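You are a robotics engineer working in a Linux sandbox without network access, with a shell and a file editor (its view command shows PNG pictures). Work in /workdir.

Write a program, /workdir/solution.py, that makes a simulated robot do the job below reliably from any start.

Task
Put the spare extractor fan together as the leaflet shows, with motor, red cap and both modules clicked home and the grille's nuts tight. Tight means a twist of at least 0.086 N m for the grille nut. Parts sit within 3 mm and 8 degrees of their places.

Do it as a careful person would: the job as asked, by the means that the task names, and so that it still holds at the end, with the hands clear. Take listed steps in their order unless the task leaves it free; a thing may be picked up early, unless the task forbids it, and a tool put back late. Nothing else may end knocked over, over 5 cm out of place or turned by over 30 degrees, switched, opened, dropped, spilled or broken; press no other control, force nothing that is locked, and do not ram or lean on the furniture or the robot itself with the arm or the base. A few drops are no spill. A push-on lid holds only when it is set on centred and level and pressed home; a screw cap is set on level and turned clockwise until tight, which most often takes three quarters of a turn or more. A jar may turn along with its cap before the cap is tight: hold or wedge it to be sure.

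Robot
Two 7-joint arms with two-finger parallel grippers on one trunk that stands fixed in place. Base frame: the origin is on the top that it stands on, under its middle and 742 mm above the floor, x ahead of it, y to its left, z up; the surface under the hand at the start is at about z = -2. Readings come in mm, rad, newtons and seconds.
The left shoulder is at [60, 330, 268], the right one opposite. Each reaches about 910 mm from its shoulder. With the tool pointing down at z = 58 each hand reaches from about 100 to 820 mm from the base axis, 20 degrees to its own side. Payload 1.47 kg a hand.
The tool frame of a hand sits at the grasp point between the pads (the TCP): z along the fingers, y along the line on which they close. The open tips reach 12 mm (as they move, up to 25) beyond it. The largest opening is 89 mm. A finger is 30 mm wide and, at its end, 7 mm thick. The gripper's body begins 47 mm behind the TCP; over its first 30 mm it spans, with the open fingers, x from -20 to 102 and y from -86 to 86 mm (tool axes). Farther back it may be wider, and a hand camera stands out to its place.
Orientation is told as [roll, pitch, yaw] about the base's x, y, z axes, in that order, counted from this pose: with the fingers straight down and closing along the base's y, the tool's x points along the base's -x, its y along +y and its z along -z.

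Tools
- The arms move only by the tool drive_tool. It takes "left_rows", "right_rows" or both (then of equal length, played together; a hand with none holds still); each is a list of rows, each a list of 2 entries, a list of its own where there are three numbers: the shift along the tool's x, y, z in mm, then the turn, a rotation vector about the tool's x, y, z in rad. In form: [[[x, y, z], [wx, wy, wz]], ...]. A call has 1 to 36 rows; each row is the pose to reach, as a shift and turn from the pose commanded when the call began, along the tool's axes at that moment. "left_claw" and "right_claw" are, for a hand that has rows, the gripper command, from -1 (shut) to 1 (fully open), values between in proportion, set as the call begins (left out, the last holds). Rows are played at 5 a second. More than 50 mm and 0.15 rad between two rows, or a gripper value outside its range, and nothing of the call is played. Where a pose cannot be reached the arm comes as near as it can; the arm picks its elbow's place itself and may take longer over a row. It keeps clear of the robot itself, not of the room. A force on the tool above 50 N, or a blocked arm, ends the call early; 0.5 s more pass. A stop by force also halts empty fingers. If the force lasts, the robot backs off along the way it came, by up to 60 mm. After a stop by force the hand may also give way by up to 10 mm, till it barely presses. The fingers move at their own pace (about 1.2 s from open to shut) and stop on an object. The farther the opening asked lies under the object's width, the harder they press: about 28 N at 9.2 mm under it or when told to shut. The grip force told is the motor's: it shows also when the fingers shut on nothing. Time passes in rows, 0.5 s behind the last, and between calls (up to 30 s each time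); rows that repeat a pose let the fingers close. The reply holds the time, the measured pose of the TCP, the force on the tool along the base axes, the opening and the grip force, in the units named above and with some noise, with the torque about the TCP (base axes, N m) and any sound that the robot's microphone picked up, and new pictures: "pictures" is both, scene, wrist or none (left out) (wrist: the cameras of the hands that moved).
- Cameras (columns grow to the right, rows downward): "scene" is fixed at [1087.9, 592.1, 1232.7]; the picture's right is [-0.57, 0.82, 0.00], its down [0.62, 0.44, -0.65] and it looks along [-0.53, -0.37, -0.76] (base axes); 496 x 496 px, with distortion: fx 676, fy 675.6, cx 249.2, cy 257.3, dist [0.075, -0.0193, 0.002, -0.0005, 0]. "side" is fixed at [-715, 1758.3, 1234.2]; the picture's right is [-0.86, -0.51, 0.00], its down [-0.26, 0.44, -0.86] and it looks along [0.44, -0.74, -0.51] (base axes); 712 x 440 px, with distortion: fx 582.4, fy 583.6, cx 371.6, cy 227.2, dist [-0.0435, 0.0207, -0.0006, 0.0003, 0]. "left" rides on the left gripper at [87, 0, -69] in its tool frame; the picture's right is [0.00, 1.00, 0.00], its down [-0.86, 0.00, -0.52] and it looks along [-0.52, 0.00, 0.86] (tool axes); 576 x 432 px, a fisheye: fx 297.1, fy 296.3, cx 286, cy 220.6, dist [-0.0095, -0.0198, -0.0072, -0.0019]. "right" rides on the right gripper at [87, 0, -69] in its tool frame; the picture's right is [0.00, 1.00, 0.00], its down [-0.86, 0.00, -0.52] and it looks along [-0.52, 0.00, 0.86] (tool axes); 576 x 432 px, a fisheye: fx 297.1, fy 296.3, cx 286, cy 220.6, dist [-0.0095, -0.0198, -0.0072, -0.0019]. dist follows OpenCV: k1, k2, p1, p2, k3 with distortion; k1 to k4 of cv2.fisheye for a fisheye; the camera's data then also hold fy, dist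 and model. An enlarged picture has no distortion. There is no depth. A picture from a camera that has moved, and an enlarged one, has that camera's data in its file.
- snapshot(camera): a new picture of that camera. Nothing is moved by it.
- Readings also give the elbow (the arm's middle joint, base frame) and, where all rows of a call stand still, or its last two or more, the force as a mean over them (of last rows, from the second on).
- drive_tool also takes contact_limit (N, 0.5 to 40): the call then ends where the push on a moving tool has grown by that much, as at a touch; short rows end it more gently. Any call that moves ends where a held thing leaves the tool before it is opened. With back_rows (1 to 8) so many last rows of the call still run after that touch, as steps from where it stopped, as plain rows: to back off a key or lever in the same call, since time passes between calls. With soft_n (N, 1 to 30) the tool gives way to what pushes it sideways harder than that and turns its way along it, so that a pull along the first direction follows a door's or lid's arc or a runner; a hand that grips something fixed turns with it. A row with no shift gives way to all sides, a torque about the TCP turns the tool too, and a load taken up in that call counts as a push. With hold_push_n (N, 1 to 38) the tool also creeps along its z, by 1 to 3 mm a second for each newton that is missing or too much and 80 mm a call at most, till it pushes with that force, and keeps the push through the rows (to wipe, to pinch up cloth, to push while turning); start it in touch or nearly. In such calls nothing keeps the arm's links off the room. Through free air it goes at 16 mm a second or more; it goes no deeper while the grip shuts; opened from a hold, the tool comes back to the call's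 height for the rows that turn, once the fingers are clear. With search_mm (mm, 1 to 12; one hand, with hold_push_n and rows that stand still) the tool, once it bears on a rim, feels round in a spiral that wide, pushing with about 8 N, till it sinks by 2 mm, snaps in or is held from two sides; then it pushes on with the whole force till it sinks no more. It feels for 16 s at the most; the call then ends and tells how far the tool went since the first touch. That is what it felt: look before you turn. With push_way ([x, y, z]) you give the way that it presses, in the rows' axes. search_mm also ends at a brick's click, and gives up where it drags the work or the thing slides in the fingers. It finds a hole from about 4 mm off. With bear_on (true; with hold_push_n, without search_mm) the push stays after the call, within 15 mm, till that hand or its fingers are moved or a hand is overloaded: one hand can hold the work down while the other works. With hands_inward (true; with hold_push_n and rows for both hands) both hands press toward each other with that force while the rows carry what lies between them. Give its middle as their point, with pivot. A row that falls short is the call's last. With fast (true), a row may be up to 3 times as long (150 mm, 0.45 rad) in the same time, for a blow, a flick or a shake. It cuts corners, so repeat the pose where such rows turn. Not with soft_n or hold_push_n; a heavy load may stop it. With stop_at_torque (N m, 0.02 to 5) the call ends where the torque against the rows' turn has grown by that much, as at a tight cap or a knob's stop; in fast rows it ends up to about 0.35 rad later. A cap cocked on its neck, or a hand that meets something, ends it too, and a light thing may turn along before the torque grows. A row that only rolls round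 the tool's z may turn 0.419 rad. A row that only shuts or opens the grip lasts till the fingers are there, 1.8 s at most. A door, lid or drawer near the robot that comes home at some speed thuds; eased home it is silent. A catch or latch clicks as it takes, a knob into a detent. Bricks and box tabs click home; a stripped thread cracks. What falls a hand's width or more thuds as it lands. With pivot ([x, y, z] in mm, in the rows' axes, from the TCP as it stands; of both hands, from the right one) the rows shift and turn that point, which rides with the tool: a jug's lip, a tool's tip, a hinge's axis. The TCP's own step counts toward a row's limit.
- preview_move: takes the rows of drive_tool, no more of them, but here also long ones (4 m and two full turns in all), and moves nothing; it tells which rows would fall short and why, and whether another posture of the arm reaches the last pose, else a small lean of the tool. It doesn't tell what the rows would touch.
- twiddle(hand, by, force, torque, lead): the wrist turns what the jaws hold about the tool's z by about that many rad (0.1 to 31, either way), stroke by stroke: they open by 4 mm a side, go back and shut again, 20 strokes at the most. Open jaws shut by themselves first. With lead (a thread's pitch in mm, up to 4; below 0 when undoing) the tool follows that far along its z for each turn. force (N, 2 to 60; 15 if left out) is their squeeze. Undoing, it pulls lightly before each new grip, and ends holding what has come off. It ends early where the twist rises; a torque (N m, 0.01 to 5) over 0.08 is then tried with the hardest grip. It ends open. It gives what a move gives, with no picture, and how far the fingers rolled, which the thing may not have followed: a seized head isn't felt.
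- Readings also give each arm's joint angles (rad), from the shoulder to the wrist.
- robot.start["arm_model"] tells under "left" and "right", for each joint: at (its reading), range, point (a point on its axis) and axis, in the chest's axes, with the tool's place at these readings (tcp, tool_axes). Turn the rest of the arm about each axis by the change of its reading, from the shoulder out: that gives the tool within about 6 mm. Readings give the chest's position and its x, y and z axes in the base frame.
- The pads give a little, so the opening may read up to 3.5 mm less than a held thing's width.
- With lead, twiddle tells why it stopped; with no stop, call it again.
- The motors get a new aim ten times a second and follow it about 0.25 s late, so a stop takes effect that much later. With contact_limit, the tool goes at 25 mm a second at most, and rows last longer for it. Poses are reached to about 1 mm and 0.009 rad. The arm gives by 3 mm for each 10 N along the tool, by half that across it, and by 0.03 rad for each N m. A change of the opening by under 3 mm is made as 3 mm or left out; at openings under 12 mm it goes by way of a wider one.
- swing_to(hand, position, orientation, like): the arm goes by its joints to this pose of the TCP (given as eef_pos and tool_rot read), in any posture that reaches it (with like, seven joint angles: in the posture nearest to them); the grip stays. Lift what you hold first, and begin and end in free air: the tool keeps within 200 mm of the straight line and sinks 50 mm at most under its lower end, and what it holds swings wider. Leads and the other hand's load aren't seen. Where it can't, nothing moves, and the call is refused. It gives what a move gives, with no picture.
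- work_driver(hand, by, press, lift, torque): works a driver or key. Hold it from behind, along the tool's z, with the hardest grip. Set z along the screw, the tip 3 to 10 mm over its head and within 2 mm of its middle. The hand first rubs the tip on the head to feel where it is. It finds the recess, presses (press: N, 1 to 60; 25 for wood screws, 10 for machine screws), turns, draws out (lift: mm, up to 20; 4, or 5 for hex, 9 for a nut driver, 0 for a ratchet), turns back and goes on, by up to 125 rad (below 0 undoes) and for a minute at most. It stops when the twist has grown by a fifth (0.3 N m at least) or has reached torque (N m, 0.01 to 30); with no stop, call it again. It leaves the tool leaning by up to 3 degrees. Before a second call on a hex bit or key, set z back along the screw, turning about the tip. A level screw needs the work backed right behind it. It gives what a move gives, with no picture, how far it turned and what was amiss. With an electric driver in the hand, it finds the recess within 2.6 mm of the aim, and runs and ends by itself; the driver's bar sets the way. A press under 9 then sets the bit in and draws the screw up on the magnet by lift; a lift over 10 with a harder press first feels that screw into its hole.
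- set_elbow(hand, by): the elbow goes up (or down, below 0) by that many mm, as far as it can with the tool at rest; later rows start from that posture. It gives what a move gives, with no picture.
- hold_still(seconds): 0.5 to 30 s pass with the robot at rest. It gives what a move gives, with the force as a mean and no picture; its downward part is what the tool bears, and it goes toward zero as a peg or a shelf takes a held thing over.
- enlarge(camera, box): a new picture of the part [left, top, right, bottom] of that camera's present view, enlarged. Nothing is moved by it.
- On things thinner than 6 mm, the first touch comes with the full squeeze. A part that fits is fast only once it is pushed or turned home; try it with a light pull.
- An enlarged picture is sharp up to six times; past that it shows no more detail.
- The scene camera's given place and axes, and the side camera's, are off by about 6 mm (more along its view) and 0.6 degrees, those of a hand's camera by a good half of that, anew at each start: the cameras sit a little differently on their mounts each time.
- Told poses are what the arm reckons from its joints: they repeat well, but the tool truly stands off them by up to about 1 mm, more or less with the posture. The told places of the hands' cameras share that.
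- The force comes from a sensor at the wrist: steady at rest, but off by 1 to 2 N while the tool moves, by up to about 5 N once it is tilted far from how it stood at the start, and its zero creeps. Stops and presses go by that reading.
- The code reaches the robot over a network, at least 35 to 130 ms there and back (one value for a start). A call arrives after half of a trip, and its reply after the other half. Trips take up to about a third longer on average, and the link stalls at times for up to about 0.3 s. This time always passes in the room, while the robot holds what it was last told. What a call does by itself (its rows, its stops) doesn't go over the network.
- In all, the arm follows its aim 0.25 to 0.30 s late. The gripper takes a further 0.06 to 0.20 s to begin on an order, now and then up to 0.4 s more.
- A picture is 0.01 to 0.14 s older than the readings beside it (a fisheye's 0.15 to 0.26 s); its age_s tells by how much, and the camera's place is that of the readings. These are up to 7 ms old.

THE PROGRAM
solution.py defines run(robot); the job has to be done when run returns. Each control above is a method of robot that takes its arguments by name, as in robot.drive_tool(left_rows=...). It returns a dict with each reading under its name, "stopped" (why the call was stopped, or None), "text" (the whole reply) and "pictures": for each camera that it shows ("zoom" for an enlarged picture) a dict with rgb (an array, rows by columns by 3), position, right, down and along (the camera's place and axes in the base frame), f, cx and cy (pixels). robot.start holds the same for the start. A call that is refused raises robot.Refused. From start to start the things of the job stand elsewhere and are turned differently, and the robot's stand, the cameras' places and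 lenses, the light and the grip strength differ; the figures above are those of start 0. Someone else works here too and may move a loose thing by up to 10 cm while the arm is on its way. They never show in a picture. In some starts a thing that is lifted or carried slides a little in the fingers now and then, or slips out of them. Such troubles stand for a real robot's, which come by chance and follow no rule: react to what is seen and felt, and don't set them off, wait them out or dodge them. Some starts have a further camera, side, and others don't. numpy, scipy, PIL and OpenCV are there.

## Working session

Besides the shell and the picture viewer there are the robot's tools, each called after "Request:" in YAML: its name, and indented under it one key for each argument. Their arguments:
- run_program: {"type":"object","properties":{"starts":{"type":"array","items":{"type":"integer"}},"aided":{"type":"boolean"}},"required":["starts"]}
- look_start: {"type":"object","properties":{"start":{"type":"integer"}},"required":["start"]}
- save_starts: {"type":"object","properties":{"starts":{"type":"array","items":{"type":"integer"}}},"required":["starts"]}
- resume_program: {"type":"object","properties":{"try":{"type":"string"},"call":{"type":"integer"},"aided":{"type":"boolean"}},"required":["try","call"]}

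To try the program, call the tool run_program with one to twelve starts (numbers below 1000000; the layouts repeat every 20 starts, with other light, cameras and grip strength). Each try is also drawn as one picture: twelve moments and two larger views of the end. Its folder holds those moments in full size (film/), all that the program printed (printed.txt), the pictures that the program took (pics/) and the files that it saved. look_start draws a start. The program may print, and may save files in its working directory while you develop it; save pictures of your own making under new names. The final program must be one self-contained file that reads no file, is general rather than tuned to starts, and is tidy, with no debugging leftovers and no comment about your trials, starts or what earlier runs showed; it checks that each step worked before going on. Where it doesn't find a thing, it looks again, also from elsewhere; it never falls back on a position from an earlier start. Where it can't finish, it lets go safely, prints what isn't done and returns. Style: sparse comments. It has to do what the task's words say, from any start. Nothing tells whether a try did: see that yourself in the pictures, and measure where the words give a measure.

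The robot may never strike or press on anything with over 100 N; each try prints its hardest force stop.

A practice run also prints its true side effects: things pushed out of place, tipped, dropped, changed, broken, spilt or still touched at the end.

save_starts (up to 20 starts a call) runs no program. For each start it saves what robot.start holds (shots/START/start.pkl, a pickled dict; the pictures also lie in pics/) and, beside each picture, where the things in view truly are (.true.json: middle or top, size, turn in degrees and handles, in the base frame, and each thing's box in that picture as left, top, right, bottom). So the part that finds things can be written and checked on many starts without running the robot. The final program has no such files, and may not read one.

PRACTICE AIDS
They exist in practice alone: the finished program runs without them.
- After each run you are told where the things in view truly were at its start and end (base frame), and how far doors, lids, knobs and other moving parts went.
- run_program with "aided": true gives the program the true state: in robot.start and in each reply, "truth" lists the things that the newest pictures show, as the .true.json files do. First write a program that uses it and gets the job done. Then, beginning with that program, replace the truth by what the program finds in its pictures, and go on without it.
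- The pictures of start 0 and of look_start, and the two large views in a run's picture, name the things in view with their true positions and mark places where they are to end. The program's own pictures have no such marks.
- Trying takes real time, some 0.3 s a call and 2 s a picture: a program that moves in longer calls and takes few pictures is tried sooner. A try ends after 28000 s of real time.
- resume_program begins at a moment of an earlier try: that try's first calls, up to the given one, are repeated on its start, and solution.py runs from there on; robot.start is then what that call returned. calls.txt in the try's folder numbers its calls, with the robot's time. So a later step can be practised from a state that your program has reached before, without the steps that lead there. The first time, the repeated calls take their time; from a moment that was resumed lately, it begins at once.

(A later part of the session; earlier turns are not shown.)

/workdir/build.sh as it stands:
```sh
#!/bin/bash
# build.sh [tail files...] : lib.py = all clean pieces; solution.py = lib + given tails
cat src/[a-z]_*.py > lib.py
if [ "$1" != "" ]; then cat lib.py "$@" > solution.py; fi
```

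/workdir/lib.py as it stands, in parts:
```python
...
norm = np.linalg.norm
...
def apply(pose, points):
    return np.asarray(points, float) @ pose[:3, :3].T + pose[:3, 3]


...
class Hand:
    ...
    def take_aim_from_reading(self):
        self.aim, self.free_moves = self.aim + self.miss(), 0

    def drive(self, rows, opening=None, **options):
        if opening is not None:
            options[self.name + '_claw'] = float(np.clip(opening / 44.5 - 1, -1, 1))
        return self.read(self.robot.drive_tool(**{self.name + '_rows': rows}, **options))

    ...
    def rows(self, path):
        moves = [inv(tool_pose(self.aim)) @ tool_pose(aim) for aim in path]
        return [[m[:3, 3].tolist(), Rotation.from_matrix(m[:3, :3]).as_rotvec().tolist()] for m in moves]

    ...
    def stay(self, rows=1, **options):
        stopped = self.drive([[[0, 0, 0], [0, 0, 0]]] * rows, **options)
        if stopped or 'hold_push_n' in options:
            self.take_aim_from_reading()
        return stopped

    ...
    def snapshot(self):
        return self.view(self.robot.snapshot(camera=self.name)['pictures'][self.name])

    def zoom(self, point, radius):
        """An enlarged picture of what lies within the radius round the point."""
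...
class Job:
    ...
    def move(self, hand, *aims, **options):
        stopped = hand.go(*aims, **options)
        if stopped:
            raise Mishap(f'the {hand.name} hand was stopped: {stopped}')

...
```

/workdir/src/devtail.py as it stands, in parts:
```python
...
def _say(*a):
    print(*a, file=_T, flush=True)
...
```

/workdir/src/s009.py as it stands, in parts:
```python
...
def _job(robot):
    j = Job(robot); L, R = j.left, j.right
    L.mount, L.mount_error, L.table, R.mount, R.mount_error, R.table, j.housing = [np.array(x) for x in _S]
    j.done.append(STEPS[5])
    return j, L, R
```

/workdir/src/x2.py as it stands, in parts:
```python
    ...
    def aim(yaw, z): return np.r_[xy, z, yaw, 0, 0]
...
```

```bash
cd /workdir && cat src/devtail.py src/s009.py src/x1.py src/x2.py show.py; cat c1.py | head -80; ls runs; cat runs/012_start0/calls.txt | tail -50 | cut -c1-200
```

```text
# ---- development only
import pickle as _pickle, time as _time, traceback as _tb, sys as _sys
_T = open('trace.txt', 'w')
def _say(*a):
    print(*a, file=_T, flush=True)
def _p6(p):
    return ' '.join(f'{v:.1f}' for v in np.r_[p[:3, 3], np.degrees(Rotation.from_matrix(p[:3, :3]).as_euler('xyz'))])
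class _Recorder:
    def __init__(s, robot):
        s.robot, s.start, s.Refused, s.log = robot, robot.start, robot.Refused, []
    def __getattr__(s, name):
        def call(**kw):
            r = getattr(s.robot, name)(**kw)
            slim = dict(r); slim['pictures'] = {c: {k: v for k, v in p.items() if k != 'rgb'} for c, p in r.get('pictures', {}).items()}
            s.log.append((name, kw, slim))
            for p in r.get('pictures', {}).values(): p['call'] = len(s.log)
            h = kw.get('hand') or ('left' if 'left_rows' in kw else 'right')
            opt = ' '.join(f'{k.replace(h + "_", "")}={len(v) if "rows" in k else round(v, 2) if isinstance(v, float) else v}' for k, v in kw.items() if k != 'hand')
            if h + '_eef_pos' in r:
                more = [l for l in r['text'].split('\n') if not l.startswith(('time', 'left_', 'right_', 'chest', 'left joints', 'right joints'))]
                _say(len(s.log), h[0].upper(), '' if name == 'drive_tool' else name, opt, '>', *r[h + '_eef_pos'], '|', *r[h + '_tool_rot'], 'F', *r.get(h + '_mean force', r[h + '_wrist_force']), 'Tz', r[h + '_wrist_torque'][2], 'w', r[h + '_width'], *more)
            elif name == 'preview_move':
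                _say(len(s.log), name, slim)
            return r
        return call
_fits = []
_refine = refine
def refine(shape, views, pose, *a, **k):
    p, sh = _refine(shape, views, pose, *a, **k)
    who = _sys._getframe(1)
    while who.f_code.co_name in ('match', '<genexpr>', '<listcomp>'): who = who.f_back
    _say('    fit', len(_fits), who.f_code.co_name, shape.name, _p6(p), f'{sh:.2f}')
    _fits.append((who.f_code.co_name, shape.name, pose, p, sh, [(v.picture.get('call'), v.pose, v.blockers) for v in views]))
    return p, sh
_run = run
def run(robot):
    global _REC
    _REC = _Recorder(robot); t0 = _time.time()
    try:
        _run(_REC)
    except Exception:
        _say(_tb.format_exc()); print(_tb.format_exc()[-400:])
    finally:
        st = dict(robot.start); st['pictures'] = {c: {k: v for k, v in p.items() if k != 'rgb'} for c, p in st.get('pictures', {}).items()}
        _pickle.dump((st, _REC.log), open('log.pkl', 'wb')); _pickle.dump(_fits, open('fits.pkl', 'wb'))
        print('wall', round(_time.time() - t0), 'cpu', round(_time.process_time()))


_S = [[[0.0009, -0.8551000000000001, -0.5183999999999999, 85.5], [1.0, 0.0008, 0.0002, -0.19999999999998863], [0.00029999999999999987, -0.5183999999999999, 0.8551000000000001, -69.89999999999998], [0.0, 0.0, 0.0, 1.0]], [[0.9999988004579461, -0.0008211811152325637, 0.0013132951857290711, -2.075206149582339], [0.0008200712735943002, 0.9999993063932936, 0.000845396970596732, -4.770067542227136], [-0.0013139884988458519, -0.0008443189608519475, 0.9999987802791147, -1.824283690382277], [0.0, 0.0, 0.0, 1.0]], -2.234507638999125, [[0.0019015950656037334, -0.8554355817130904, -0.5180907219377053, 86.76045249406349], [0.9999982000005333, 0.0020087982608004277, 0.00023960090693293855, -0.3737994841334853],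 [0.0007961984048005307, -0.5180901661571412, 0.855437891628301, -69.57365993658112], [0.0, 0.0, 0.0, 1.0]], [[0.9999940457582562, 0.00027137301012925257, 0.0034401751007773406, 1.9438120163793309], [-0.0002601495667110585, 0.9999946442242355, -0.003262490620339903, 0.40671399499441074], [-0.00344104202787107, 0.0032615762346201852, 0.9999887606119522, 0.25365450109180365], [0.0, 0.0, 0.0, 1.0]], -3.9122218914203444, [[0.9985198377262571, -0.054388727390236806, 0.0, 346.7890954575915], [0.054388727390236806, 0.9985198377262571, 0.0, 59.405893195698816], [0.0, 0.0, 1.0000000000000002, -3.9122218914203444], [0.0, 0.0, 0.0, 1.0]]]
def _job(robot):
    j = Job(robot); L, R = j.left, j.right
    L.mount, L.mount_error, L.table, R.mount, R.mount_error, R.table, j.housing = [np.array(x) for x in _S]
    j.done.append(STEPS[5])
    return j, L, R


def run(robot):
    j = Job(robot); L, R = j.left, j.right
    j.park(R); j.calibrate(L); j.park(L); j.calibrate(R)
    _pickle.dump((L.mount, L.mount_error, L.table, R.mount, R.mount_error, R.table, j.housing), open('state.pkl', 'wb'))
    step = STEPS[5]
    H = j.housing
    j.travel(R, R.aim_for(*H[:2, 3], 160, yaw_of(H) + 0.64 + PI)); j.locate_housing(R); HR = j.housing
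    held = j.take(R, step)
    j.travel(L, L.aim_for(H[0, 3] + 10, H[1, 3] + 215, 220, 0.1, 0.3, -0.75), opening=89)
    v = L.zoom(apply(H, [0, 0, 80]), 140); HL, sh = match(HOUSING, v, H, 8, 0.1, (-3, 0, 3))
    R.snapshot()
    over = lambda h: R.aim_at(frame(z=h) @ HR @ step.seat @ inv(held))
    j.travel(R, over(54), step=25)
    j.move(R, over(44), settle=2)
    v = L.zoom(apply(H, [0, 0, 80]), 140); v.blockers.append((HAND_BULK, R.tool)); G, sh = match(GRILLE, v, R.tool @ held, 8, 0.1, (-3, 0, 3))
    _say('rel', _p6(inv(HL) @ G))
    v = R.snapshot(); refine(GRILLE, [v], R.tool @ held, [2, 2, 2, .02, .02, .05]); _say('exp', _p6(R.tool @ held))
    for h in (30, 20, 10, -2):
        s = R.go(over(h), step=1.5, contact_limit=4)
        _say('h', j.height_over_seat(R, step, held))
        if s: break
    v = L.zoom(apply(H, [0, 0, 80]), 140); v.blockers.append((HAND_BULK, R.tool)); G, sh = match(GRILLE, v, R.tool @ held, 8, 0.1, (-3, 0, 3))
    _say('rel', _p6(inv(HL) @ G))
    R.stay(2, opening=52); j.move(R, R.at_height(180), settle=2); j.done.append(step)
    v = L.zoom(apply(H, [0, 0, 80]), 140); G, sh = match(GRILLE, v, HL @ step.seat, 8, 0.1, (-3, 0, 3))
    _say('rel', _p6(inv(HL) @ G))
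    j.locate_housing(R)
    j.park(L)
    step = STEPS[7]
    held = j.take(R, step); _say('held', _p6(FINGERS_DOWN @ held))
    turn = j.best_seating(R, step, held, R.aim[3])[1]
    over = lambda h: R.aim_at(frame(z=h) @ j.housing @ step.seat @ turn @ inv(held))
    j.travel(R, over(30), step=25)
    j.locate_housing(R, [(NUT.solids, R.tool @ held)]); held = j.look_in_hand(R, NUT, held)
    R.zoom(apply(j.housing @ step.seat, [0, 0, 15]), 35)
    j.move(R, over(16), settle=2)
    R.go(over(-2), step=1, contact_limit=3); _say('h', j.height_over_seat(R, step, held))
    R.zoom(apply(j.housing @ step.seat, [0, 0, 15]), 35)


def run(robot):
    j, L, R = _job(robot)
    step = STEPS[7]
    z0 = 112.7 - 10.67
    R.go(R.at_height(z0), step=1, contact_limit=3); _say('h', R.at[2] - z0)
    def look():
        c = frame(*R.at[:2], R.table + LID)
        v = R.zoom(apply(c, [0, 0, 12]), 30)
        p = search(NUT, v, [c @ frame(z=z) for z in np.arange(-1, 13, .5)], 0.0, 0.5)
        p, sh = refine(NUT, [v], p, [.001, 1, 3, .001, .001, 0], axes=R.tool[:3, :3]); _say('nut', _p6(inv(c) @ p))
    def aim(yaw, z): return np.r_[xy, z, yaw, 0, 0]
    xy = R.aim[:2].copy(); a, b = 0.3, -1.7
    total = 0
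    for k in range(26):
        R.stay(1, opening=36)
        R.drive(R.rows(R.path([aim(a, z0)], 40, 0.14 if k == 0 else 0.14))); R.aim = aim(a, z0)
        R.stay(1, opening=14)
        n = 5 if k < 14 else 20
        s = R.drive([[[0, 0, 0], [0, 0, 2.0 * (i + 1) / n]] for i in range(n)], stop_at_torque=0.05); R.aim = aim(b, z0)
        total += a - R.at[3]; _say('total', total)
        if k % 4 == 0: look()
        if s: break
    R.take_aim_from_reading(); look()
    R.stay(6, hold_push_n=20)
    for k in range(14):
        R.drive([[[0, 0, 0], [0, 0, 0.06]]] * 3, hold_push_n=20)
        if R.sounds or abs(R.reply['right_wrist_torque'][2]) > 0.7: break
    R.stay(1, opening=36)
"""show.py run cols scale items... ; item = fN (fit) or N (call)"""
import sys,pickle
from c1 import *
import lib
run=sys.argv[1]; st,log=rec.load('runs/'+run); fits=pickle.load(open(f'runs/{run}/fits.pkl','rb'))
SH={s.name:s for s in vars(lib).values() if isinstance(s,Shape)}
pic=lambda n:list(log[n-1][2]['pictures'].values())[0]
L=[];lab=[]
for it in sys.argv[4:]:
    if it[0]=='f':
        who,name,p0,p,sh,vs=fits[int(it[1:])]
        for n,pose,bl in vs[-1:]:
            L.append(draw(SH[name],View(pic(n),pose,bl),p)); lab.append(f'{it} c{n} {who} {sh:.2f}')
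    else: L.append(pic(int(it))['rgb']); lab.append(it)
mont(L,'v/m.png',int(sys.argv[2]),float(sys.argv[3]),lab)
import rec, time
from lib import *
from mont import mont
np.set_printoptions(precision=2,suppress=True,linewidth=160)
def views_of(run):
    st,log=rec.load(run)
    class R: start=st
    hands={n:Hand(R,n) for n in ('left','right')}
    out=[]
    for n,kw,r in log:
        if 'left_eef_pos' in r:
            for h in hands.values(): h.read(r)
        if n in('snapshot','enlarge'):
            h=hands[kw['camera']]
            v=h.view(list(r['pictures'].values())[0]); v.hand=h.name; v.kind=n; v.tool=h.tool; v.opening=h.opening; v.truth=r.get('truth')
            out.append(v)
    return st,log,out
def truth(st,log):
    T={}
    for r in [st]+[l[2] for l in log]:
        for t in r.get('truth',[]) or []:
            k=t['name']
            if 'nut' in k:
                if k in T and norm(np.subtract(T[k]['centre'],t['centre']))>20: k+='2'
            T.setdefault(k,t)
    return {k:frame(t['centre'][0],t['centre'][1],t['foot_top_z'][0],np.radians(t['yaw']+90)) for k,t in T.items() if 'foot_top_z' in t}
def draw(shape,view,pose,img=None,col=(255,0,255)):
    img=view.rgb.copy() if img is None else img
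    e=shape.seen_edges(pose,view)
    for u,v in view.project(apply(pose,e[:,:3])): cv2.circle(img,(int(u*16),int(v*16)),14,col,-1,cv2.LINE_AA,4)
    return img
def p6(p): return np.r_[p[:3,3],np.degrees(Rotation.from_matrix(p[:3,:3]).as_euler('xyz'))]
if __name__=='__main__':
  for s in (0,2,4,5,7,9,11,12,14,18,19):
    st,log,V=views_of(f'runs/008_start{s}')
    T=truth(st,log); H=T['spare fan housing']
    print(s,p6(H), list(T) if s==0 else '')
    for v in V:
        if v.kind!='enlarge': continue
        t=time.time()
        g=frame(6,-5,0)@H@frame(yaw=0.05)
        p=search(HOUSING,v,turned(HOUSING,g,0.3,2.5),25,2.5)
        t1=time.time()
        p,sh=refine(HOUSING,[v],p,[10,10,10,.03,.03,.1],cell=2.5)
        print('  ',v.hand,p6(p),round(sh,2),round(t1-t,2),round(time.time()-t1,2))
002_start0
003_start0
004_start0
005_start0
006_start0
007_start0
008_start0
008_start11
008_start12
008_start14
008_start16
008_start18
008_start19
008_start2
008_start4
008_start5
008_start7
008_start9
009_start0
010_start0
011_start0
012_start0
171 298.5 s drive_tool
172 299.7 s drive_tool
173 304.4 s drive_tool
174 305.6 s drive_tool
175 309.2 s drive_tool
176 310.5 s drive_tool
177 315.5 s drive_tool
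178 316.7 s drive_tool
179 320.4 s drive_tool
180 321.8 s drive_tool
181 326.4 s drive_tool
182 326.5 s enlarge
183 327.8 s drive_tool
184 331.5 s drive_tool
185 332.7 s drive_tool
186 337.4 s drive_tool
187 338.6 s drive_tool
188 342.4 s drive_tool
189 343.8 s drive_tool
190 348.5 s drive_tool
191 349.7 s drive_tool
192 353.4 s drive_tool
193 354.6 s drive_tool
194 359.2 s drive_tool
195 360.9 s drive_tool
196 364.5 s drive_tool
197 366.1 s drive_tool
198 370.8 s drive_tool
199 370.9 s enlarge
200 372.2 s drive_tool
201 375.8 s drive_tool
202 377.1 s drive_tool
203 381.7 s drive_tool
204 381.8 s enlarge
205 383.7 s drive_tool
206 384.9 s drive_tool
207 386.1 s drive_tool
208 387.4 s drive_tool
209 388.6 s drive_tool
210 389.9 s drive_tool
211 391.1 s drive_tool
212 392.3 s drive_tool
213 393.6 s drive_tool
214 394.8 s drive_tool
215 396.0 s drive_tool
216 397.3 s drive_tool
217 398.5 s drive_tool
218 399.8 s drive_tool
219 401.0 s drive_tool
220 403.0 s drive_tool
```

```bash
cd /workdir && cat arm.py; cat shots/0/pics/*scene.true.json 2>/dev/null | head -c 5000; ls shots/0 shots/0/pics; nproc
```

```text
from c1 import *
import glob,json,pickle
st,log=rec.load('runs/009_start0')
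M={k:np.array(v,float) for k,v in st['arm_model']['right'].items()}
def fk(q):
    T=np.eye(4); pts=[]
    for i in range(7):
        pts.append(apply(T,M['point'][i]))
        R=np.eye(4); R[:3,:3]=Rotation.from_rotvec(M['axis'][i]*(q[i]-M['at'][i])).as_matrix()
        T=T@frame(*M['point'][i])@R@frame(*-M['point'][i])
    t=np.eye(4); t[:3,:3]=M['tool_axes'].T; t[:3,3]=M['tcp']
    return frame(z=268)@T@t,np.array(pts)+[0,0,268]
def ik(T,q0):
    def res(q):
        t,_=fk(q); return np.r_[t[:3,3]-T[:3,3],300*Rotation.from_matrix(t[:3,:3].T@T[:3,:3]).as_rotvec(),0.5*q[2]]
    s=least_squares(res,q0,bounds=M['range'].T); return s.x,norm(s.fun[:6])
def layout(s):
    T={}
    for f in glob.glob(f'shots/{s}/pics/*.true.json'):
        d=json.load(open(f)); d=d['things'] if isinstance(d,dict) else d
        for t in d:
            k=t['name']
            if 'nut' in k and k in T and norm(np.subtract(T[k]['centre'],t['centre']))>20: k+='2'
            T.setdefault(k,t)
    return T
if __name__=='__main__':
    for r in (120,140,160,180,190,200,210,220,240,260,300,500,560,650,690,710):
        T=frame(60+r,-330,25,-1.57)@FINGERS_DOWN
        q,e=ik(T,[0,-.3,0,2.5,0,.9,-1.5]); q2,e2=ik(T,[0,-.3,0,2.5,3,-.9,1.5])
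        print(r,q,round(e,1),fk(q)[1][3],'| flip',q2,round(e2,1))
    for s in range(20):
        o=[]
        for k,t in layout(s).items():
            if any(w in k for w in('motor','impeller','module','grille','housing')):
                c=np.array(t['centre'][:2]); d=sorted([norm(c-[60,330]),norm(c-[60,-330])])
                if d[0]<240: o.append(f"{k.split()[-1]} {d[0]:.0f}/{d[1]:.0f}")
        print(s,o)
{"time_s": 0.0, "things": [{"name": "spare fan housing", "centre": [346.0, 60.0, 43.0], "size": [190.0, 150.0, 90.0], "yaw": -87.0, "tilt": 0, "foot_top_z": [-2.0, 88.0], "box": [188, 256, 297, 351]}, {"name": "fan impeller", "centre": [419.0, 393.0, 13.0], "size": [87.0, 90.0, 22.0], "yaw": -83.0, "tilt": 0, "foot_top_z": [2.0, 24.0], "box": [335, 388, 379, 428]}, {"name": "fan grille", "centre": [332.0, -208.0, 24.0], "size": [190.0, 150.0, 44.0], "yaw": -81.0, "tilt": 0, "foot_top_z": [2.0, 46.0], "box": [103, 212, 205, 288]}, {"name": "fan motor", "centre": [313.0, 262.0, 33.0], "size": [40.0, 44.0, 62.0], "yaw": -83.0, "tilt": 0, "foot_top_z": [2.0, 64.0], "box": [318, 324, 338, 349]}, {"name": "impeller cap", "centre": [306.0, 332.0, 9.0], "size": [24.0, 24.0, 16.0], "yaw": -83.0, "tilt": 0, "foot_top_z": [2.0, 17.0], "box": [352, 347, 364, 359]}, {"name": "timer module", "centre": [297.0, 401.0, 19.0], "size": [24.0, 44.0, 34.0], "yaw": -83.0, "tilt": 0, "foot_top_z": [2.0, 36.0], "box": [379, 350, 400, 378]}, {"name": "damp sensor module", "centre": [434.0, 278.0, 19.0], "size": [24.0, 32.0, 34.0], "yaw": -83.0, "tilt": 0, "foot_top_z": [2.0, 36.0], "box": [295, 368, 314, 393]}, {"name": "grille nut", "centre": [203.0, -177.0, 10.0], "size": [26.0, 26.0, 16.0], "yaw": -81.0, "tilt": 0, "foot_top_z": [2.0, 18.0], "box": [193, 218, 203, 229]}, {"name": "grille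 nut", "centre": [218.0, -276.0, 10.0], "size": [26.0, 26.0, 16.0], "yaw": -81.0, "tilt": 0, "foot_top_z": [2.0, 18.0], "box": [158, 206, 169, 217]}, {"name": "fan leaflet", "centre": [617.0, 66.0, 130.0], "size": [420.0, 193.0, 265.0], "yaw": -95.0, "tilt": 0, "foot_top_z": [-2.0, 263.0], "box": [50, 280, 278, 503]}, {"name": "fan parts tray", "centre": [366.0, 335.0, 4.0], "size": [240.0, 270.0, 12.0], "yaw": -83.0, "tilt": 0, "foot_top_z": [-2.0, 10.0], "box": [266, 307, 421, 455]}, {"name": "fan cover tray", "centre": [287.0, -215.0, 4.0], "size": [240.0, 270.0, 12.0], "yaw": -81.0, "tilt": 0, "foot_top_z": [-2.0, 10.0], "box": [93, 192, 232, 295]}]}shots/0:
pics
start.pkl

shots/0/pics:
000_left.json
000_left.png
000_left.true.json
000_right.json
000_right.png
000_right.true.json
000_scene.json
000_scene.png
000_scene.true.json
000_side.json
000_side.png
000_side.true.json
2
```

View /workdir/start0/pics/000_scene.png

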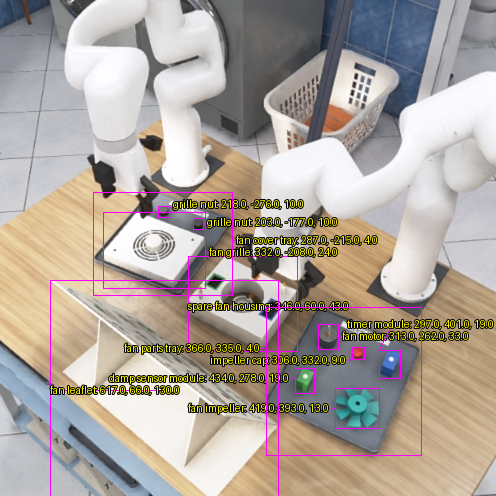

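```bash
cd /workdir && tail -32 runs/011_start0/trace.txt | cut -c1-220; python3 show.py 011_start0 2 1 87 90; ls v | head -50
```

```text
20 R  rows=2 claw=0.03 > 331.9 -199.0 30.1 | 0.0 -0.361 -1.574 F 0.11 0.71 1.17 Tz 0.01 w 46.4
21 R  rows=2 > 331.6 -199.6 99.6 | 0.002 -0.359 -1.574 F -0.3 0.6 0.7 Tz 0.01 w 46.4
22 preview_move {'stopped': None, 'text': 'every row is in reach', 'every row is in reach': '', 'pictures': {}}
23 R  rows=9 claw=1.0 > 333.1 -207.8 189.9 | 0.001 0.0 -1.569 F 0.15 -0.01 0.27 Tz 0.0 w 89.0
    fit 5 take nut 332.7 -209.2 0.4 0.1 0.0 0.0 0.94
25 R  rows=6 > 332.6 -208.7 53.3 | -0.004 0.0 -1.569 F 0.64 0.06 0.08 Tz -0.01 w 89.0
    fit 6 take nut 332.6 -209.5 -0.2 -0.2 0.6 -0.0 0.93
    fit 7 take nut 332.7 -209.3 0.0 -0.1 0.4 -0.0 0.93
27 R  rows=4 claw=0.03 > 332.1 -209.4 45.6 | -0.004 0.0 -1.569 F 0.14 -0.13 0.3 Tz 0.0 w 45.4
28 R  rows=4 contact_limit=6 > 332.5 -209.3 28.1 | -0.004 0.0 -1.569 F 0.0 -0.1 0.4 Tz 0.01 w 45.4
29 R  rows=2 claw=-0.69 > 332.6 -209.3 28.2 | -0.004 0.0 -1.569 F 0.05 -0.18 0.54 Tz 0.01 w 25.6
    fit 8 look_in_hand nut 333.2 -209.3 0.1 -0.4 0.2 0.0 0.94
held -0.0 0.7 -28.1 -0.4 -0.1 89.9
31 R  rows=17 > 405.3 -12.0 132.0 | 0.0 0.007 -1.512 F 0.24 0.09 0.18 Tz 0.0 w 25.6
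    fit 9 locate_housing grille 347.9 59.9 45.9 -0.1 0.1 3.0 0.82
    fit 10 look_in_hand nut 406.0 -12.0 103.9 -0.0 -0.1 3.3 0.93
held 0.2 0.7 -28.1 -0.4 -0.1 89.9
35 R  rows=3 > 405.8 -11.3 118.0 | 0.0 0.007 -1.512 F 0.17 0.01 0.2 Tz 0.0 w 25.6
36 R  rows=18 contact_limit=3 > 406.0 -11.1 112.7 | -0.002 0.007 -1.52 F 0.0 -0.3 0.2 Tz 0.0 w 25.6 stopped in row 8 (right hand): the force on the tool changed by as much as was asked; the commanded pose now lies on the
h 10.673027800138016
38 R twiddle by=6.3 force=15 torque=0.12 lead=1.0 > 405.9 -12.0 111.9 | -0.002 -0.014 1.602 F 0.18 -0.05 0.17 Tz 0.0 w 38.4 fingers rolled: 6.301 strokes: 3
    fit 11 run nut 406.0 -11.6 80.0 -0.1 -1.1 3.0 0.95
nut -0.7 -0.5 6.1 -0.1 -1.1 0.0 h 9.87972273133876
40 R twiddle by=20 force=15 torque=0.12 lead=1.0 > 405.8 -12.8 109.3 | 0.002 -0.003 1.255 F 0.03 -0.07 0.03 Tz 0.0 w 38.4 fingers rolled: 16.057 strokes: 6
    fit 12 run nut 406.2 -10.6 75.6 0.7 -0.6 3.0 0.92
nut -0.5 0.5 1.7 0.7 -0.6 -0.0 h 7.277644537984031
42 R twiddle by=20 force=15 torque=0.12 lead=1.0 > 404.5 -12.8 107.4 | -0.004 -0.01 1.241 F 0.01 -0.08 0.06 Tz 0.0 w 38.4 fingers rolled: 15.708 strokes: 6
    fit 13 run nut 406.0 -11.5 73.1 -0.2 -1.4 3.0 0.75
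nut -0.7 -0.4 -0.9 -0.2 -1.4 0.0 h 5.3761733819216175
44 R twiddle by=20 force=15 torque=0.12 lead=1.0 > 404.7 -13.7 106.3 | -0.012 0.007 -2.779 F 0.24 -0.12 -0.07 Tz 0.0 w 38.4 fingers rolled: 3.91 strokes: 4 stopped: the twist at the wrist rose to the torque asked for
    fit 14 run nut 407.2 -11.6 77.8 0.4 0.1 3.0 0.34
nut 0.5 -0.6 3.9 0.4 0.1 0.0 h 4.267559226824744
a.png
b.png
le.png
m.png
sc.pngTraceback (most recent call last):
  File "/workdir/show.py", line 14, in <module>
    else: L.append(pic(int(it))['rgb']); lab.append(it)
                   ~~~^^^^^^^^^
  File "/workdir/show.py", line 7, in <lambda>
    pic=lambda n:list(log[n-1][2]['pictures'].values())[0]
                      ~~~^^^^^
IndexError: list index out of range
```

```bash
cd /workdir && python3 show.py 011_start0 3 0.8 32 34 37 39 41 45; cat runs/011_start0/calls.txt | sed -n '80,100p'; head -5 runs/012_start0/trace.txt | cut -c1-260; cat rec.py
```

```text
80 124.5 s drive_tool
81 125.9 s drive_tool
82 127.6 s drive_tool
83 127.7 s enlarge
84 131.7 s drive_tool
85 131.8 s snapshot
86 131.9 s enlarge
87 132.0 s enlarge
88 133.3 s drive_tool
89 135.5 s drive_tool
90 135.6 s enlarge
91 155.4 s twiddle
92 155.5 s enlarge
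93 219.2 s twiddle
94 219.3 s enlarge
95 282.5 s twiddle
96 282.6 s enlarge
97 318.4 s twiddle
98 318.5 s enlarge
3 R  rows=12 contact_limit=3 > 406.3 -10.6 113.9 | 0.0 0.005 -1.513 F 0.2 0.0 0.7 Tz 0.0 w 25.3 stopped in row 3 (right hand): the force on the tool changed by as much as was asked; the commanded pose now lies on the row's line, as far along as the tool got
h 11.870000000000005
4 R  rows=1 claw=-0.19 > 406.3 -10.6 113.9 | 0.0 0.005 -1.513 F 0.21 0.01 0.36 Tz 0.0 w 35.5
5 R  rows=13 > 405.8 -11.4 101.6 | -0.002 0.005 0.302 F 0.2 -0.2 0.0 Tz 0.0 w 35.5
6 R  rows=1 claw=-0.69 > 405.8 -11.3 101.9 | -0.002 0.005 0.3 F 0.19 -0.2 0.05 Tz 0.0 w 13.4
"""dev: load recorded runs"""
import pickle, glob, json, os, numpy as np
from PIL import Image
def load(run):
    st, log = pickle.load(open(run + '/log.pkl', 'rb'))
    files = sorted(f for f in glob.glob(run + '/pics/*.png') if not os.path.basename(f).startswith('000'))
    for c in st['pictures']:
        f = f'{run}/pics/000_{c}.png'
        if os.path.exists(f): st['pictures'][c]['rgb'] = np.array(Image.open(f).convert('RGB'))
    k = 0
    for name, kw, r in log:
        for c, p in r['pictures'].items():
            if k < len(files):
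                p['file'] = files[k]; p['rgb'] = np.array(Image.open(files[k]).convert('RGB'))
            k += 1
    return st, log
```

View /workdir/v/m.png

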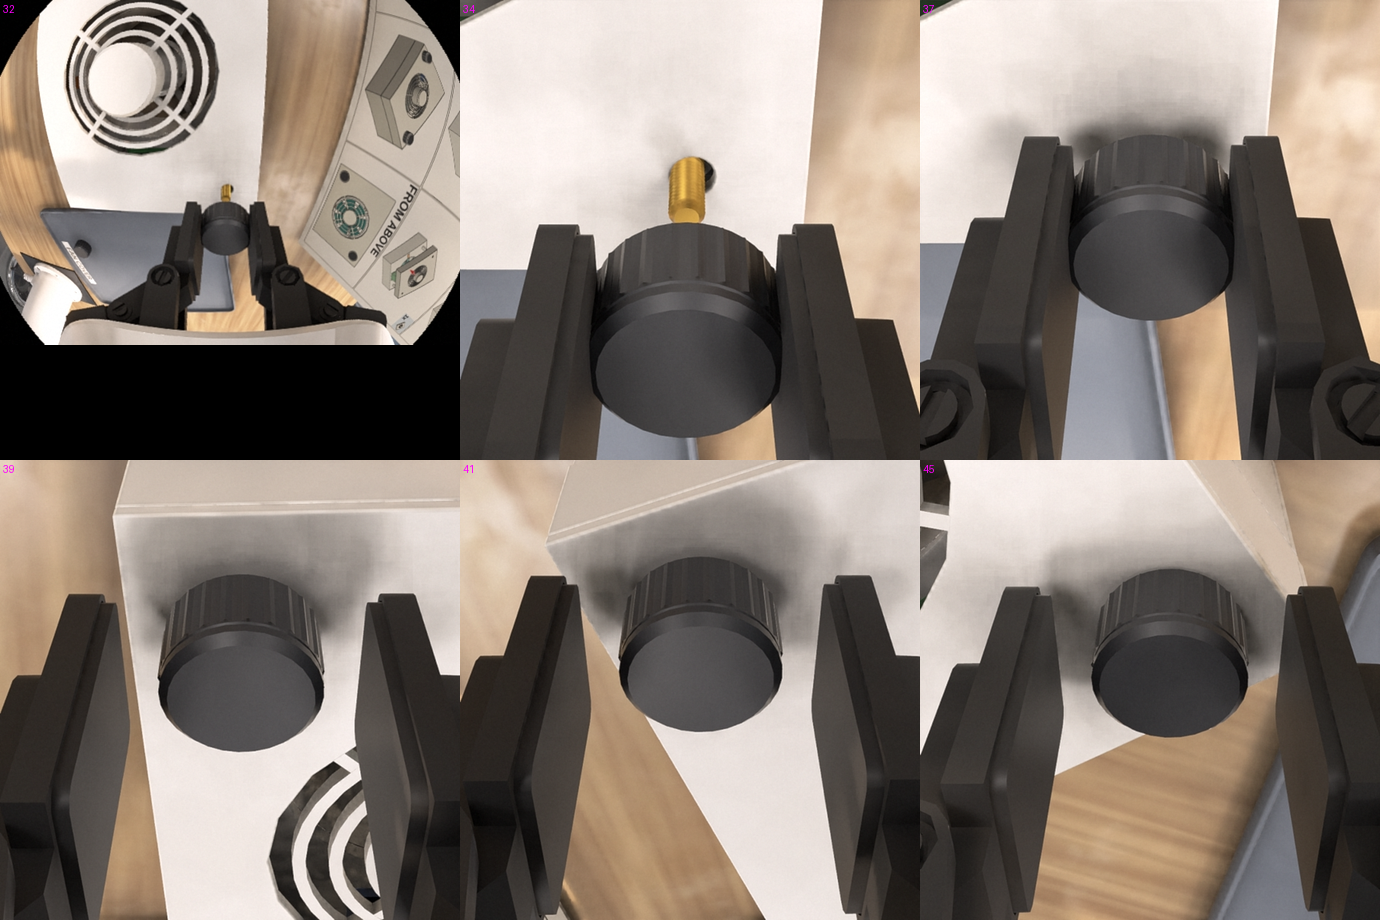

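```bash
cd /workdir && cat > src/x3.py <<'EOF'


def run(robot):
    j, L, R = _job(robot)
    z0 = 102.0
    j.move(R, np.r_[R.aim[:3], 0.9, 0, 0], settle=2)
    R.zoom(apply(R.tool, [0, 0, 30]), 30)
    j.move(R, np.r_[405.6, -11.2, 118, 0.9, 0, 0], settle=2)
    for k in range(2):
        R.stay(6, hold_push_n=4); _say('h', R.at[2] - z0)
    turn = lambda a, n: [[[0, 0, 0], [0, 0, a * (i + 1) / n]] for i in range(n)]
    for k in range(4):
        R.drive(turn(0.625, 3), hold_push_n=4); _say('h', R.at[2] - z0)
    R.take_aim_from_reading()
    xy = R.at[:2].copy()
    for k in range(4):
        R.drive([[[0, 0, -1], [0, 0, 0]]] * 4)
    R.drive([[[0, 0, 3], [0, 0, 0]]] * 4)
    R.take_aim_from_reading()
    total = 2.5
    for k in range(26):
        R.stay(1, opening=36)
        R.drive(turn(R.at[3] - 0.9, 7)); R.take_aim_from_reading()
        j.move(R, np.r_[xy, z0, 0.9, 0, 0])
        R.stay(1, opening=14)
        if R.opening < 22: return
        n = 7 if k < 12 else 16
        s = R.drive(turn(2.5, n), stop_at_torque=0.04); R.take_aim_from_reading()
        total += 0.9 - R.at[3]; _say('total', total)
        if s: break
    R.stay(4)
    R.snapshot()
    R.stay(1, opening=36)
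    j.move(R, np.r_[xy, z0 + 3, 0.3, 0, 0], settle=2)
    R.stay(4, opening=14)
    R.stay(6, hold_push_n=20)
    R.snapshot()
    for k in range(24):
        R.drive([[[0, 0, 0], [0, 0, 0.06]]] * 3, hold_push_n=20)
        if R.sounds or abs(R.reply['right_wrist_torque'][2]) > 0.7: break
    R.snapshot()
    R.stay(1, opening=36)
EOF
./build.sh src/s009.py src/x3.py src/devtail.py
```

```text
(no output)
```

Request:
resume_program:
  try: "011_start0"
  call: 88

```text
start 0: the program ran to its end; ended at 202 s after 54 calls; force stops 0; side effects: none; picture: runs/013_start0/film.png
truly, at the start (base frame, mm): spare fan housing middle [346.0, 60.0, 43.0], turned -87.0 degrees; fan impeller middle [419.0, 393.0, 13.0], turned -83.0 degrees; fan grille middle [332.0, -208.0, 24.0], turned -81.0 degrees; fan motor middle [313.0, 262.0, 33.0], turned -83.0 degrees; impeller cap middle [306.0, 332.0, 9.0], turned -83.0 degrees; timer module middle [297.0, 401.0, 19.0], turned -83.0 degrees; damp sensor module middle [434.0, 278.0, 19.0], turned -83.0 degrees; grille nut middle [203.0, -177.0, 10.0], turned -81.0 degrees; grille nut middle [218.0, -276.0, 10.0], turned -81.0 degrees; fan leaflet middle [617.0, 66.0, 130.0], turned -95.0 degrees; fan parts tray middle [366.0, 335.0, 4.0], turned -83.0 degrees; fan cover tray middle [287.0, -215.0, 4.0], turned -81.0 degrees
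truly, at the end (base frame, mm): spare fan housing middle [348.0, 61.0, 43.0], turned -84.0 degrees; fan impeller middle [419.0, 393.0, 13.0], turned -83.0 degrees; fan grille middle [348.0, 60.0, 70.0], turned -85.0 degrees; fan motor middle [313.0, 262.0, 33.0], turned -83.0 degrees; impeller cap middle [306.0, 332.0, 9.0], turned -83.0 degrees; timer module middle [297.0, 401.0, 19.0], turned -83.0 degrees; damp sensor module middle [434.0, 278.0, 19.0], turned -83.0 degrees; grille nut middle [203.0, -177.0, 10.0], turned -81.0 degrees; grille nut middle [410.0, -8.0, 89.0], turned 167.0 degrees; fan leaflet middle [617.0, 66.0, 130.0], turned -95.0 degrees; fan cover tray middle [287.0, -215.0, 4.0], turned -81.0 degrees; fan parts tray middle [366.0, 335.0, 4.0], turned -83.0 degrees
wall 151 cpu 0
```

```bash
cd /workdir && cut -c1-200 runs/013_start0/trace.txt; tail -56 runs/013_start0/calls.txt | awk '{printf "%s ", $2}'
```

```text
3 R  rows=23 > 406.1 -11.4 118.4 | 0.007 0.0 0.895 F -0.16 -0.26 0.4 Tz -0.01 w 25.3
5 R  rows=3 > 405.7 -11.0 118.3 | -0.002 0.003 0.904 F 0.25 -0.18 0.05 Tz -0.01 w 25.3
6 R  rows=6 hold_push_n=4 > 406.3 -9.9 113.2 | -0.002 0.0 0.904 F 0.57 0.01 1.8 Tz 0.01 w 25.3
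h 11.200000000000003
7 R  rows=6 hold_push_n=4 > 406.3 -9.6 112.8 | -0.004 -0.002 0.904 F 1.27 0.81 3.5 Tz 0.0 w 25.3
h 10.799999999999997
8 R  rows=3 hold_push_n=4 > 405.1 -11.2 109.1 | -0.009 0.0 0.272 F 0.2 -0.1 0.0 Tz -0.01 w 25.3
h 7.099999999999994
9 R  rows=3 hold_push_n=4 > 406.5 -10.8 108.0 | -0.004 -0.005 -0.354 F 0.1 -2.7 4.8 Tz 0.02 w 25.3
h 6.0
10 R  rows=3 hold_push_n=4 > 406.3 -10.6 107.9 | 0.0 -0.006 -0.977 F 0.4 -0.7 4.2 Tz 0.01 w 25.3
h 5.900000000000006
11 R  rows=3 hold_push_n=4 > 405.5 -11.0 107.7 | 0.0 -0.002 -1.597 F 0.6 0.3 2.4 Tz -0.01 w 25.3
h 5.700000000000003
12 R  rows=4 > 405.6 -11.0 107.7 | 0.0 -0.003 -1.595 F 0.3 -0.13 1.14 Tz -0.02 w 25.3
13 R  rows=4 > 405.4 -11.1 107.8 | 0.0 -0.003 -1.595 F 0.3 -0.01 -1.55 Tz 0.0 w 25.3
14 R  rows=4 > 405.5 -10.9 107.9 | 0.0 -0.003 -1.593 F -0.03 0.09 -2.39 Tz 0.01 w 25.3
15 R  rows=4 > 405.6 -10.9 108.9 | 0.002 -0.005 -1.593 F 0.18 -0.02 -2.82 Tz 0.02 w 25.3
16 R  rows=4 > 405.5 -11.1 107.7 | 0.0 -0.002 -1.595 F 0.76 -0.26 -0.97 Tz -0.02 w 25.6
17 R  rows=1 claw=-0.19 > 405.5 -11.1 107.6 | 0.0 -0.002 -1.595 F 0.4 -0.21 -0.03 Tz 0.0 w 35.5
18 R  rows=7 > 404.9 -10.6 107.8 | -0.003 0.0 0.904 F 0.0 0.1 0.3 Tz -0.01 w 35.5
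19 R  rows=1 > 405.3 -11.4 101.4 | -0.004 0.0 0.892 F 0.3 -0.2 0.1 Tz 0.0 w 35.5
20 R  rows=1 claw=-0.69 > 405.4 -11.5 101.7 | -0.004 0.0 0.892 F -0.2 0.44 0.3 Tz 0.0 w 25.6
21 R  rows=7 stop_at_torque=0.04 > 406.1 -11.6 101.6 | -0.004 0.0 0.499 F 1.0 -1.2 0.5 Tz 0.01 w 25.6 stopped in row 3 (right hand): the torque grew by the amount asked; the commanded pose is now the 
total 2.901
22 R  rows=4 > 405.3 -11.0 101.7 | -0.006 0.0 0.503 F 1.24 -1.11 0.29 Tz -0.02 w 25.6
24 R  rows=1 claw=-0.19 > 405.3 -11.0 101.6 | -0.004 0.0 0.503 F 0.49 -0.38 0.12 Tz 0.0 w 35.8
25 R  rows=4 > 404.9 -10.2 105.2 | -0.003 0.002 0.307 F 0.09 -0.17 0.05 Tz -0.01 w 35.8
26 R  rows=4 claw=-0.69 > 404.9 -10.2 105.1 | -0.003 0.002 0.309 F 0.18 -0.45 0.11 Tz 0.0 w 25.6
27 R  rows=6 hold_push_n=20 > 406.9 -8.5 105.1 | -0.003 -0.005 0.307 F -2.85 -4.51 17.76 Tz 0.0 w 25.6
29 R  rows=3 hold_push_n=20 > 406.9 -8.3 105.0 | -0.004 -0.007 0.246 F -2.95 -5.1 19.82 Tz -0.01 w 25.6
30 R  rows=3 hold_push_n=20 > 406.9 -8.2 104.9 | -0.002 -0.009 0.187 F -2.92 -4.81 19.28 Tz 0.0 w 25.6
31 R  rows=3 hold_push_n=20 > 406.9 -8.1 104.9 | 0.002 -0.009 0.128 F -3.61 -4.77 20.27 Tz 0.0 w 25.6
32 R  rows=3 hold_push_n=20 > 407.0 -7.8 104.5 | 0.005 -0.009 0.066 F -3.82 -3.69 19.81 Tz -0.01 w 25.3
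33 R  rows=3 hold_push_n=20 > 407.0 -7.6 104.4 | 0.002 -0.007 0.005 F -3.77 -3.75 20.09 Tz 0.0 w 25.3
34 R  rows=3 hold_push_n=20 > 407.0 -7.4 104.4 | 0.002 -0.009 -0.054 F -3.69 -3.82 20.03 Tz 0.01 w 25.3
35 R  rows=3 hold_push_n=20 > 407.0 -7.3 104.4 | 0.004 -0.01 -0.11 F -1.91 -2.02 18.84 Tz 0.02 w 25.3
36 R  rows=3 hold_push_n=20 > 407.1 -7.2 104.6 | 0.005 -0.012 -0.169 F -2.06 -2.49 19.5 Tz 0.0 w 25.3
37 R  rows=3 hold_push_n=20 > 407.2 -7.0 104.5 | 0.005 -0.01 -0.232 F -2.25 -2.53 20.32 Tz 0.0 w 25.3
38 R  rows=3 hold_push_n=20 > 407.3 -6.9 104.4 | 0.007 -0.011 -0.295 F -2.19 -2.38 19.94 Tz 0.0 w 25.3
39 R  rows=3 hold_push_n=20 > 407.4 -6.7 104.3 | 0.005 -0.009 -0.349 F -2.58 -1.64 19.7 Tz -0.01 w 25.3
40 R  rows=3 hold_push_n=20 > 407.2 -6.7 104.3 | 0.009 -0.007 -0.414 F -2.76 -1.09 19.82 Tz -0.01 w 25.3
41 R  rows=3 hold_push_n=20 > 407.3 -6.5 104.3 | 0.009 -0.009 -0.471 F -2.74 -0.93 19.5 Tz -0.01 w 25.3
42 R  rows=3 hold_push_n=20 > 407.4 -6.3 104.2 | 0.009 -0.007 -0.532 F -2.73 -0.91 20.0 Tz 0.0 w 25.3
43 R  rows=3 hold_push_n=20 > 407.5 -6.2 104.2 | 0.011 -0.007 -0.595 F -1.27 0.02 19.75 Tz 0.01 w 25.3
44 R  rows=3 hold_push_n=20 > 407.5 -5.9 104.1 | 0.01 -0.009 -0.649 F -1.32 0.09 19.94 Tz 0.02 w 25.3
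45 R  rows=3 hold_push_n=20 > 407.6 -5.8 104.1 | 0.011 -0.005 -0.707 F -1.47 0.15 20.15 Tz 0.01 w 25.3
46 R  rows=3 hold_push_n=20 > 407.8 -5.7 103.9 | 0.01 -0.004 -0.775 F -1.84 0.11 20.01 Tz 0.0 w 25.3
47 R  rows=3 hold_push_n=20 > 407.9 -5.6 103.9 | 0.012 -0.002 -0.833 F -1.27 0.05 20.03 Tz -0.01 w 25.3
48 R  rows=3 hold_push_n=20 > 408.0 -5.5 103.8 | 0.016 -0.004 -0.894 F -0.57 0.78 19.13 Tz 0.01 w 25.3
49 R  rows=3 hold_push_n=20 > 408.3 -5.5 103.7 | 0.016 -0.004 -0.951 F -0.4 0.99 19.24 Tz 0.01 w 25.3
50 R  rows=3 hold_push_n=20 > 408.4 -5.4 103.7 | 0.014 -0.002 -1.011 F -0.12 1.07 19.29 Tz 0.01 w 25.3
51 R  rows=3 hold_push_n=20 > 408.6 -5.4 103.6 | 0.01 0.004 -1.073 F -0.6 0.63 20.59 Tz 0.02 w 25.6
52 R  rows=3 hold_push_n=20 > 408.7 -5.3 103.6 | 0.014 0.005 -1.133 F -0.2 1.09 19.12 Tz -0.01 w 25.6
54 R  rows=1 claw=-0.19 > 408.7 -5.4 103.6 | 0.014 0.005 -1.133 F 0.17 -0.35 0.14 Tz 0.0 w 36.5
131.9 133.2 133.2 133.4 138.6 138.7 139.9 141.8 143.6 144.9 146.1 147.3 148.6 150.0 151.4 152.9 154.3 155.8 157.0 159.1 159.9 161.3 162.4 163.9 164.0 165.2 166.7 168.7 170.5 170.6 171.9 173.1 174.3 175.6 176.8 178.1 179.3 180.6 181.8 183.0 184.3 185.5 186.9 188.1 189.3 190.6 191.8 193.1 194.3 195.5 196.8 198.0 199.2 200.5 200.6 202.2 
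```

```bash
cd /workdir && tail -2 runs/013_start0/calls.txt && grep -h -A2 hold_push runs/00[5-7]_start0/trace.txt runs/00[5-7]_start0/printed.txt 2>/dev/null | cut -c1-330 | head -40
cat > src/x3.py <<'EOF'


def run(robot):
    j, L, R = _job(robot)
    z0 = 102.0
    xy = R.at[:2].copy()
    total = 2.9 + 1.44
    def pressed(force, turn, n, **kw):
        inward = (R.shoulder - R.at[:2]) / norm(R.shoulder - R.at[:2])
        path = [R.aim + np.r_[0.29 * force * inward * min(1, (i + 1) / 3), 0, -turn * max(0, i - 3) / n, 0, 0] for i in range(n + 4)]
        s = R.drive(R.rows(path), hold_push_n=force, **kw)
        R.stay(3)
        return s
    for k in range(26):
        R.stay(1, opening=36); R.take_aim_from_reading()
        R.drive([[[0, 0, 0], [0, 0, (R.at[3] - 0.9) * (i + 1) / 7]] for i in range(7)]); R.take_aim_from_reading()
        j.move(R, np.r_[xy, z0 + 2, 0.9, 0, 0])
        R.stay(1, opening=14)
        if R.opening < 22: return
        s = None
        if total < 30:
            R.drive([[[0, 0, 0], [0, 0, 2.5 * (i + 1) / 6]] for i in range(6)])
        else:
            s = pressed(18, 2.5, 25, stop_at_torque=0.12)
        total += 0.9 - R.at[3]; _say('total', total)
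        if s: break
    R.snapshot()
    for k in range(24):
        R.drive([[[0, 0, 0], [0, 0, 0.04]]] * 3, hold_push_n=30)
        if R.sounds or abs(R.reply['right_wrist_torque'][2]) > 0.7: break
    R.snapshot()
    R.stay(1, opening=36)
EOF
./build.sh src/s009.py src/x3.py src/devtail.py
```

```text
141 200.6 s snapshot
142 202.2 s drive_tool
```

Request:
resume_program:
  try: "013_start0"
  call: 142

```text
start 0: the program ran to its end; ended at 341 s after 96 calls; force stops 0; side effects: none; picture: runs/014_start0/film.png
truly, at the start (base frame, mm): spare fan housing middle [346.0, 60.0, 43.0], turned -87.0 degrees; fan impeller middle [419.0, 393.0, 13.0], turned -83.0 degrees; fan grille middle [332.0, -208.0, 24.0], turned -81.0 degrees; fan motor middle [313.0, 262.0, 33.0], turned -83.0 degrees; impeller cap middle [306.0, 332.0, 9.0], turned -83.0 degrees; timer module middle [297.0, 401.0, 19.0], turned -83.0 degrees; damp sensor module middle [434.0, 278.0, 19.0], turned -83.0 degrees; grille nut middle [203.0, -177.0, 10.0], turned -81.0 degrees; grille nut middle [218.0, -276.0, 10.0], turned -81.0 degrees; fan leaflet middle [617.0, 66.0, 130.0], turned -95.0 degrees; fan parts tray middle [366.0, 335.0, 4.0], turned -83.0 degrees; fan cover tray middle [287.0, -215.0, 4.0], turned -81.0 degrees
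truly, at the end (base frame, mm): spare fan housing middle [469.0, 81.0, 43.0], turned -153.0 degrees; fan impeller middle [419.0, 394.0, 13.0], turned -83.0 degrees; fan grille middle [470.0, 82.0, 70.0], turned -153.0 degrees; fan motor middle [313.0, 263.0, 33.0], turned -83.0 degrees; impeller cap middle [306.0, 333.0, 9.0], turned -83.0 degrees; timer module middle [297.0, 402.0, 19.0], turned -83.0 degrees; damp sensor module middle [434.0, 279.0, 19.0], turned -83.0 degrees; grille nut middle [429.0, -2.0, 85.0], turned -46.0 degrees; fan cover tray middle [287.0, -215.0, 4.0], turned -81.0 degrees; fan leaflet middle [695.0, 50.0, 130.0], turned -98.0 degrees; fan parts tray middle [366.0, 336.0, 4.0], turned -83.0 degrees
wall 300 cpu 1
```

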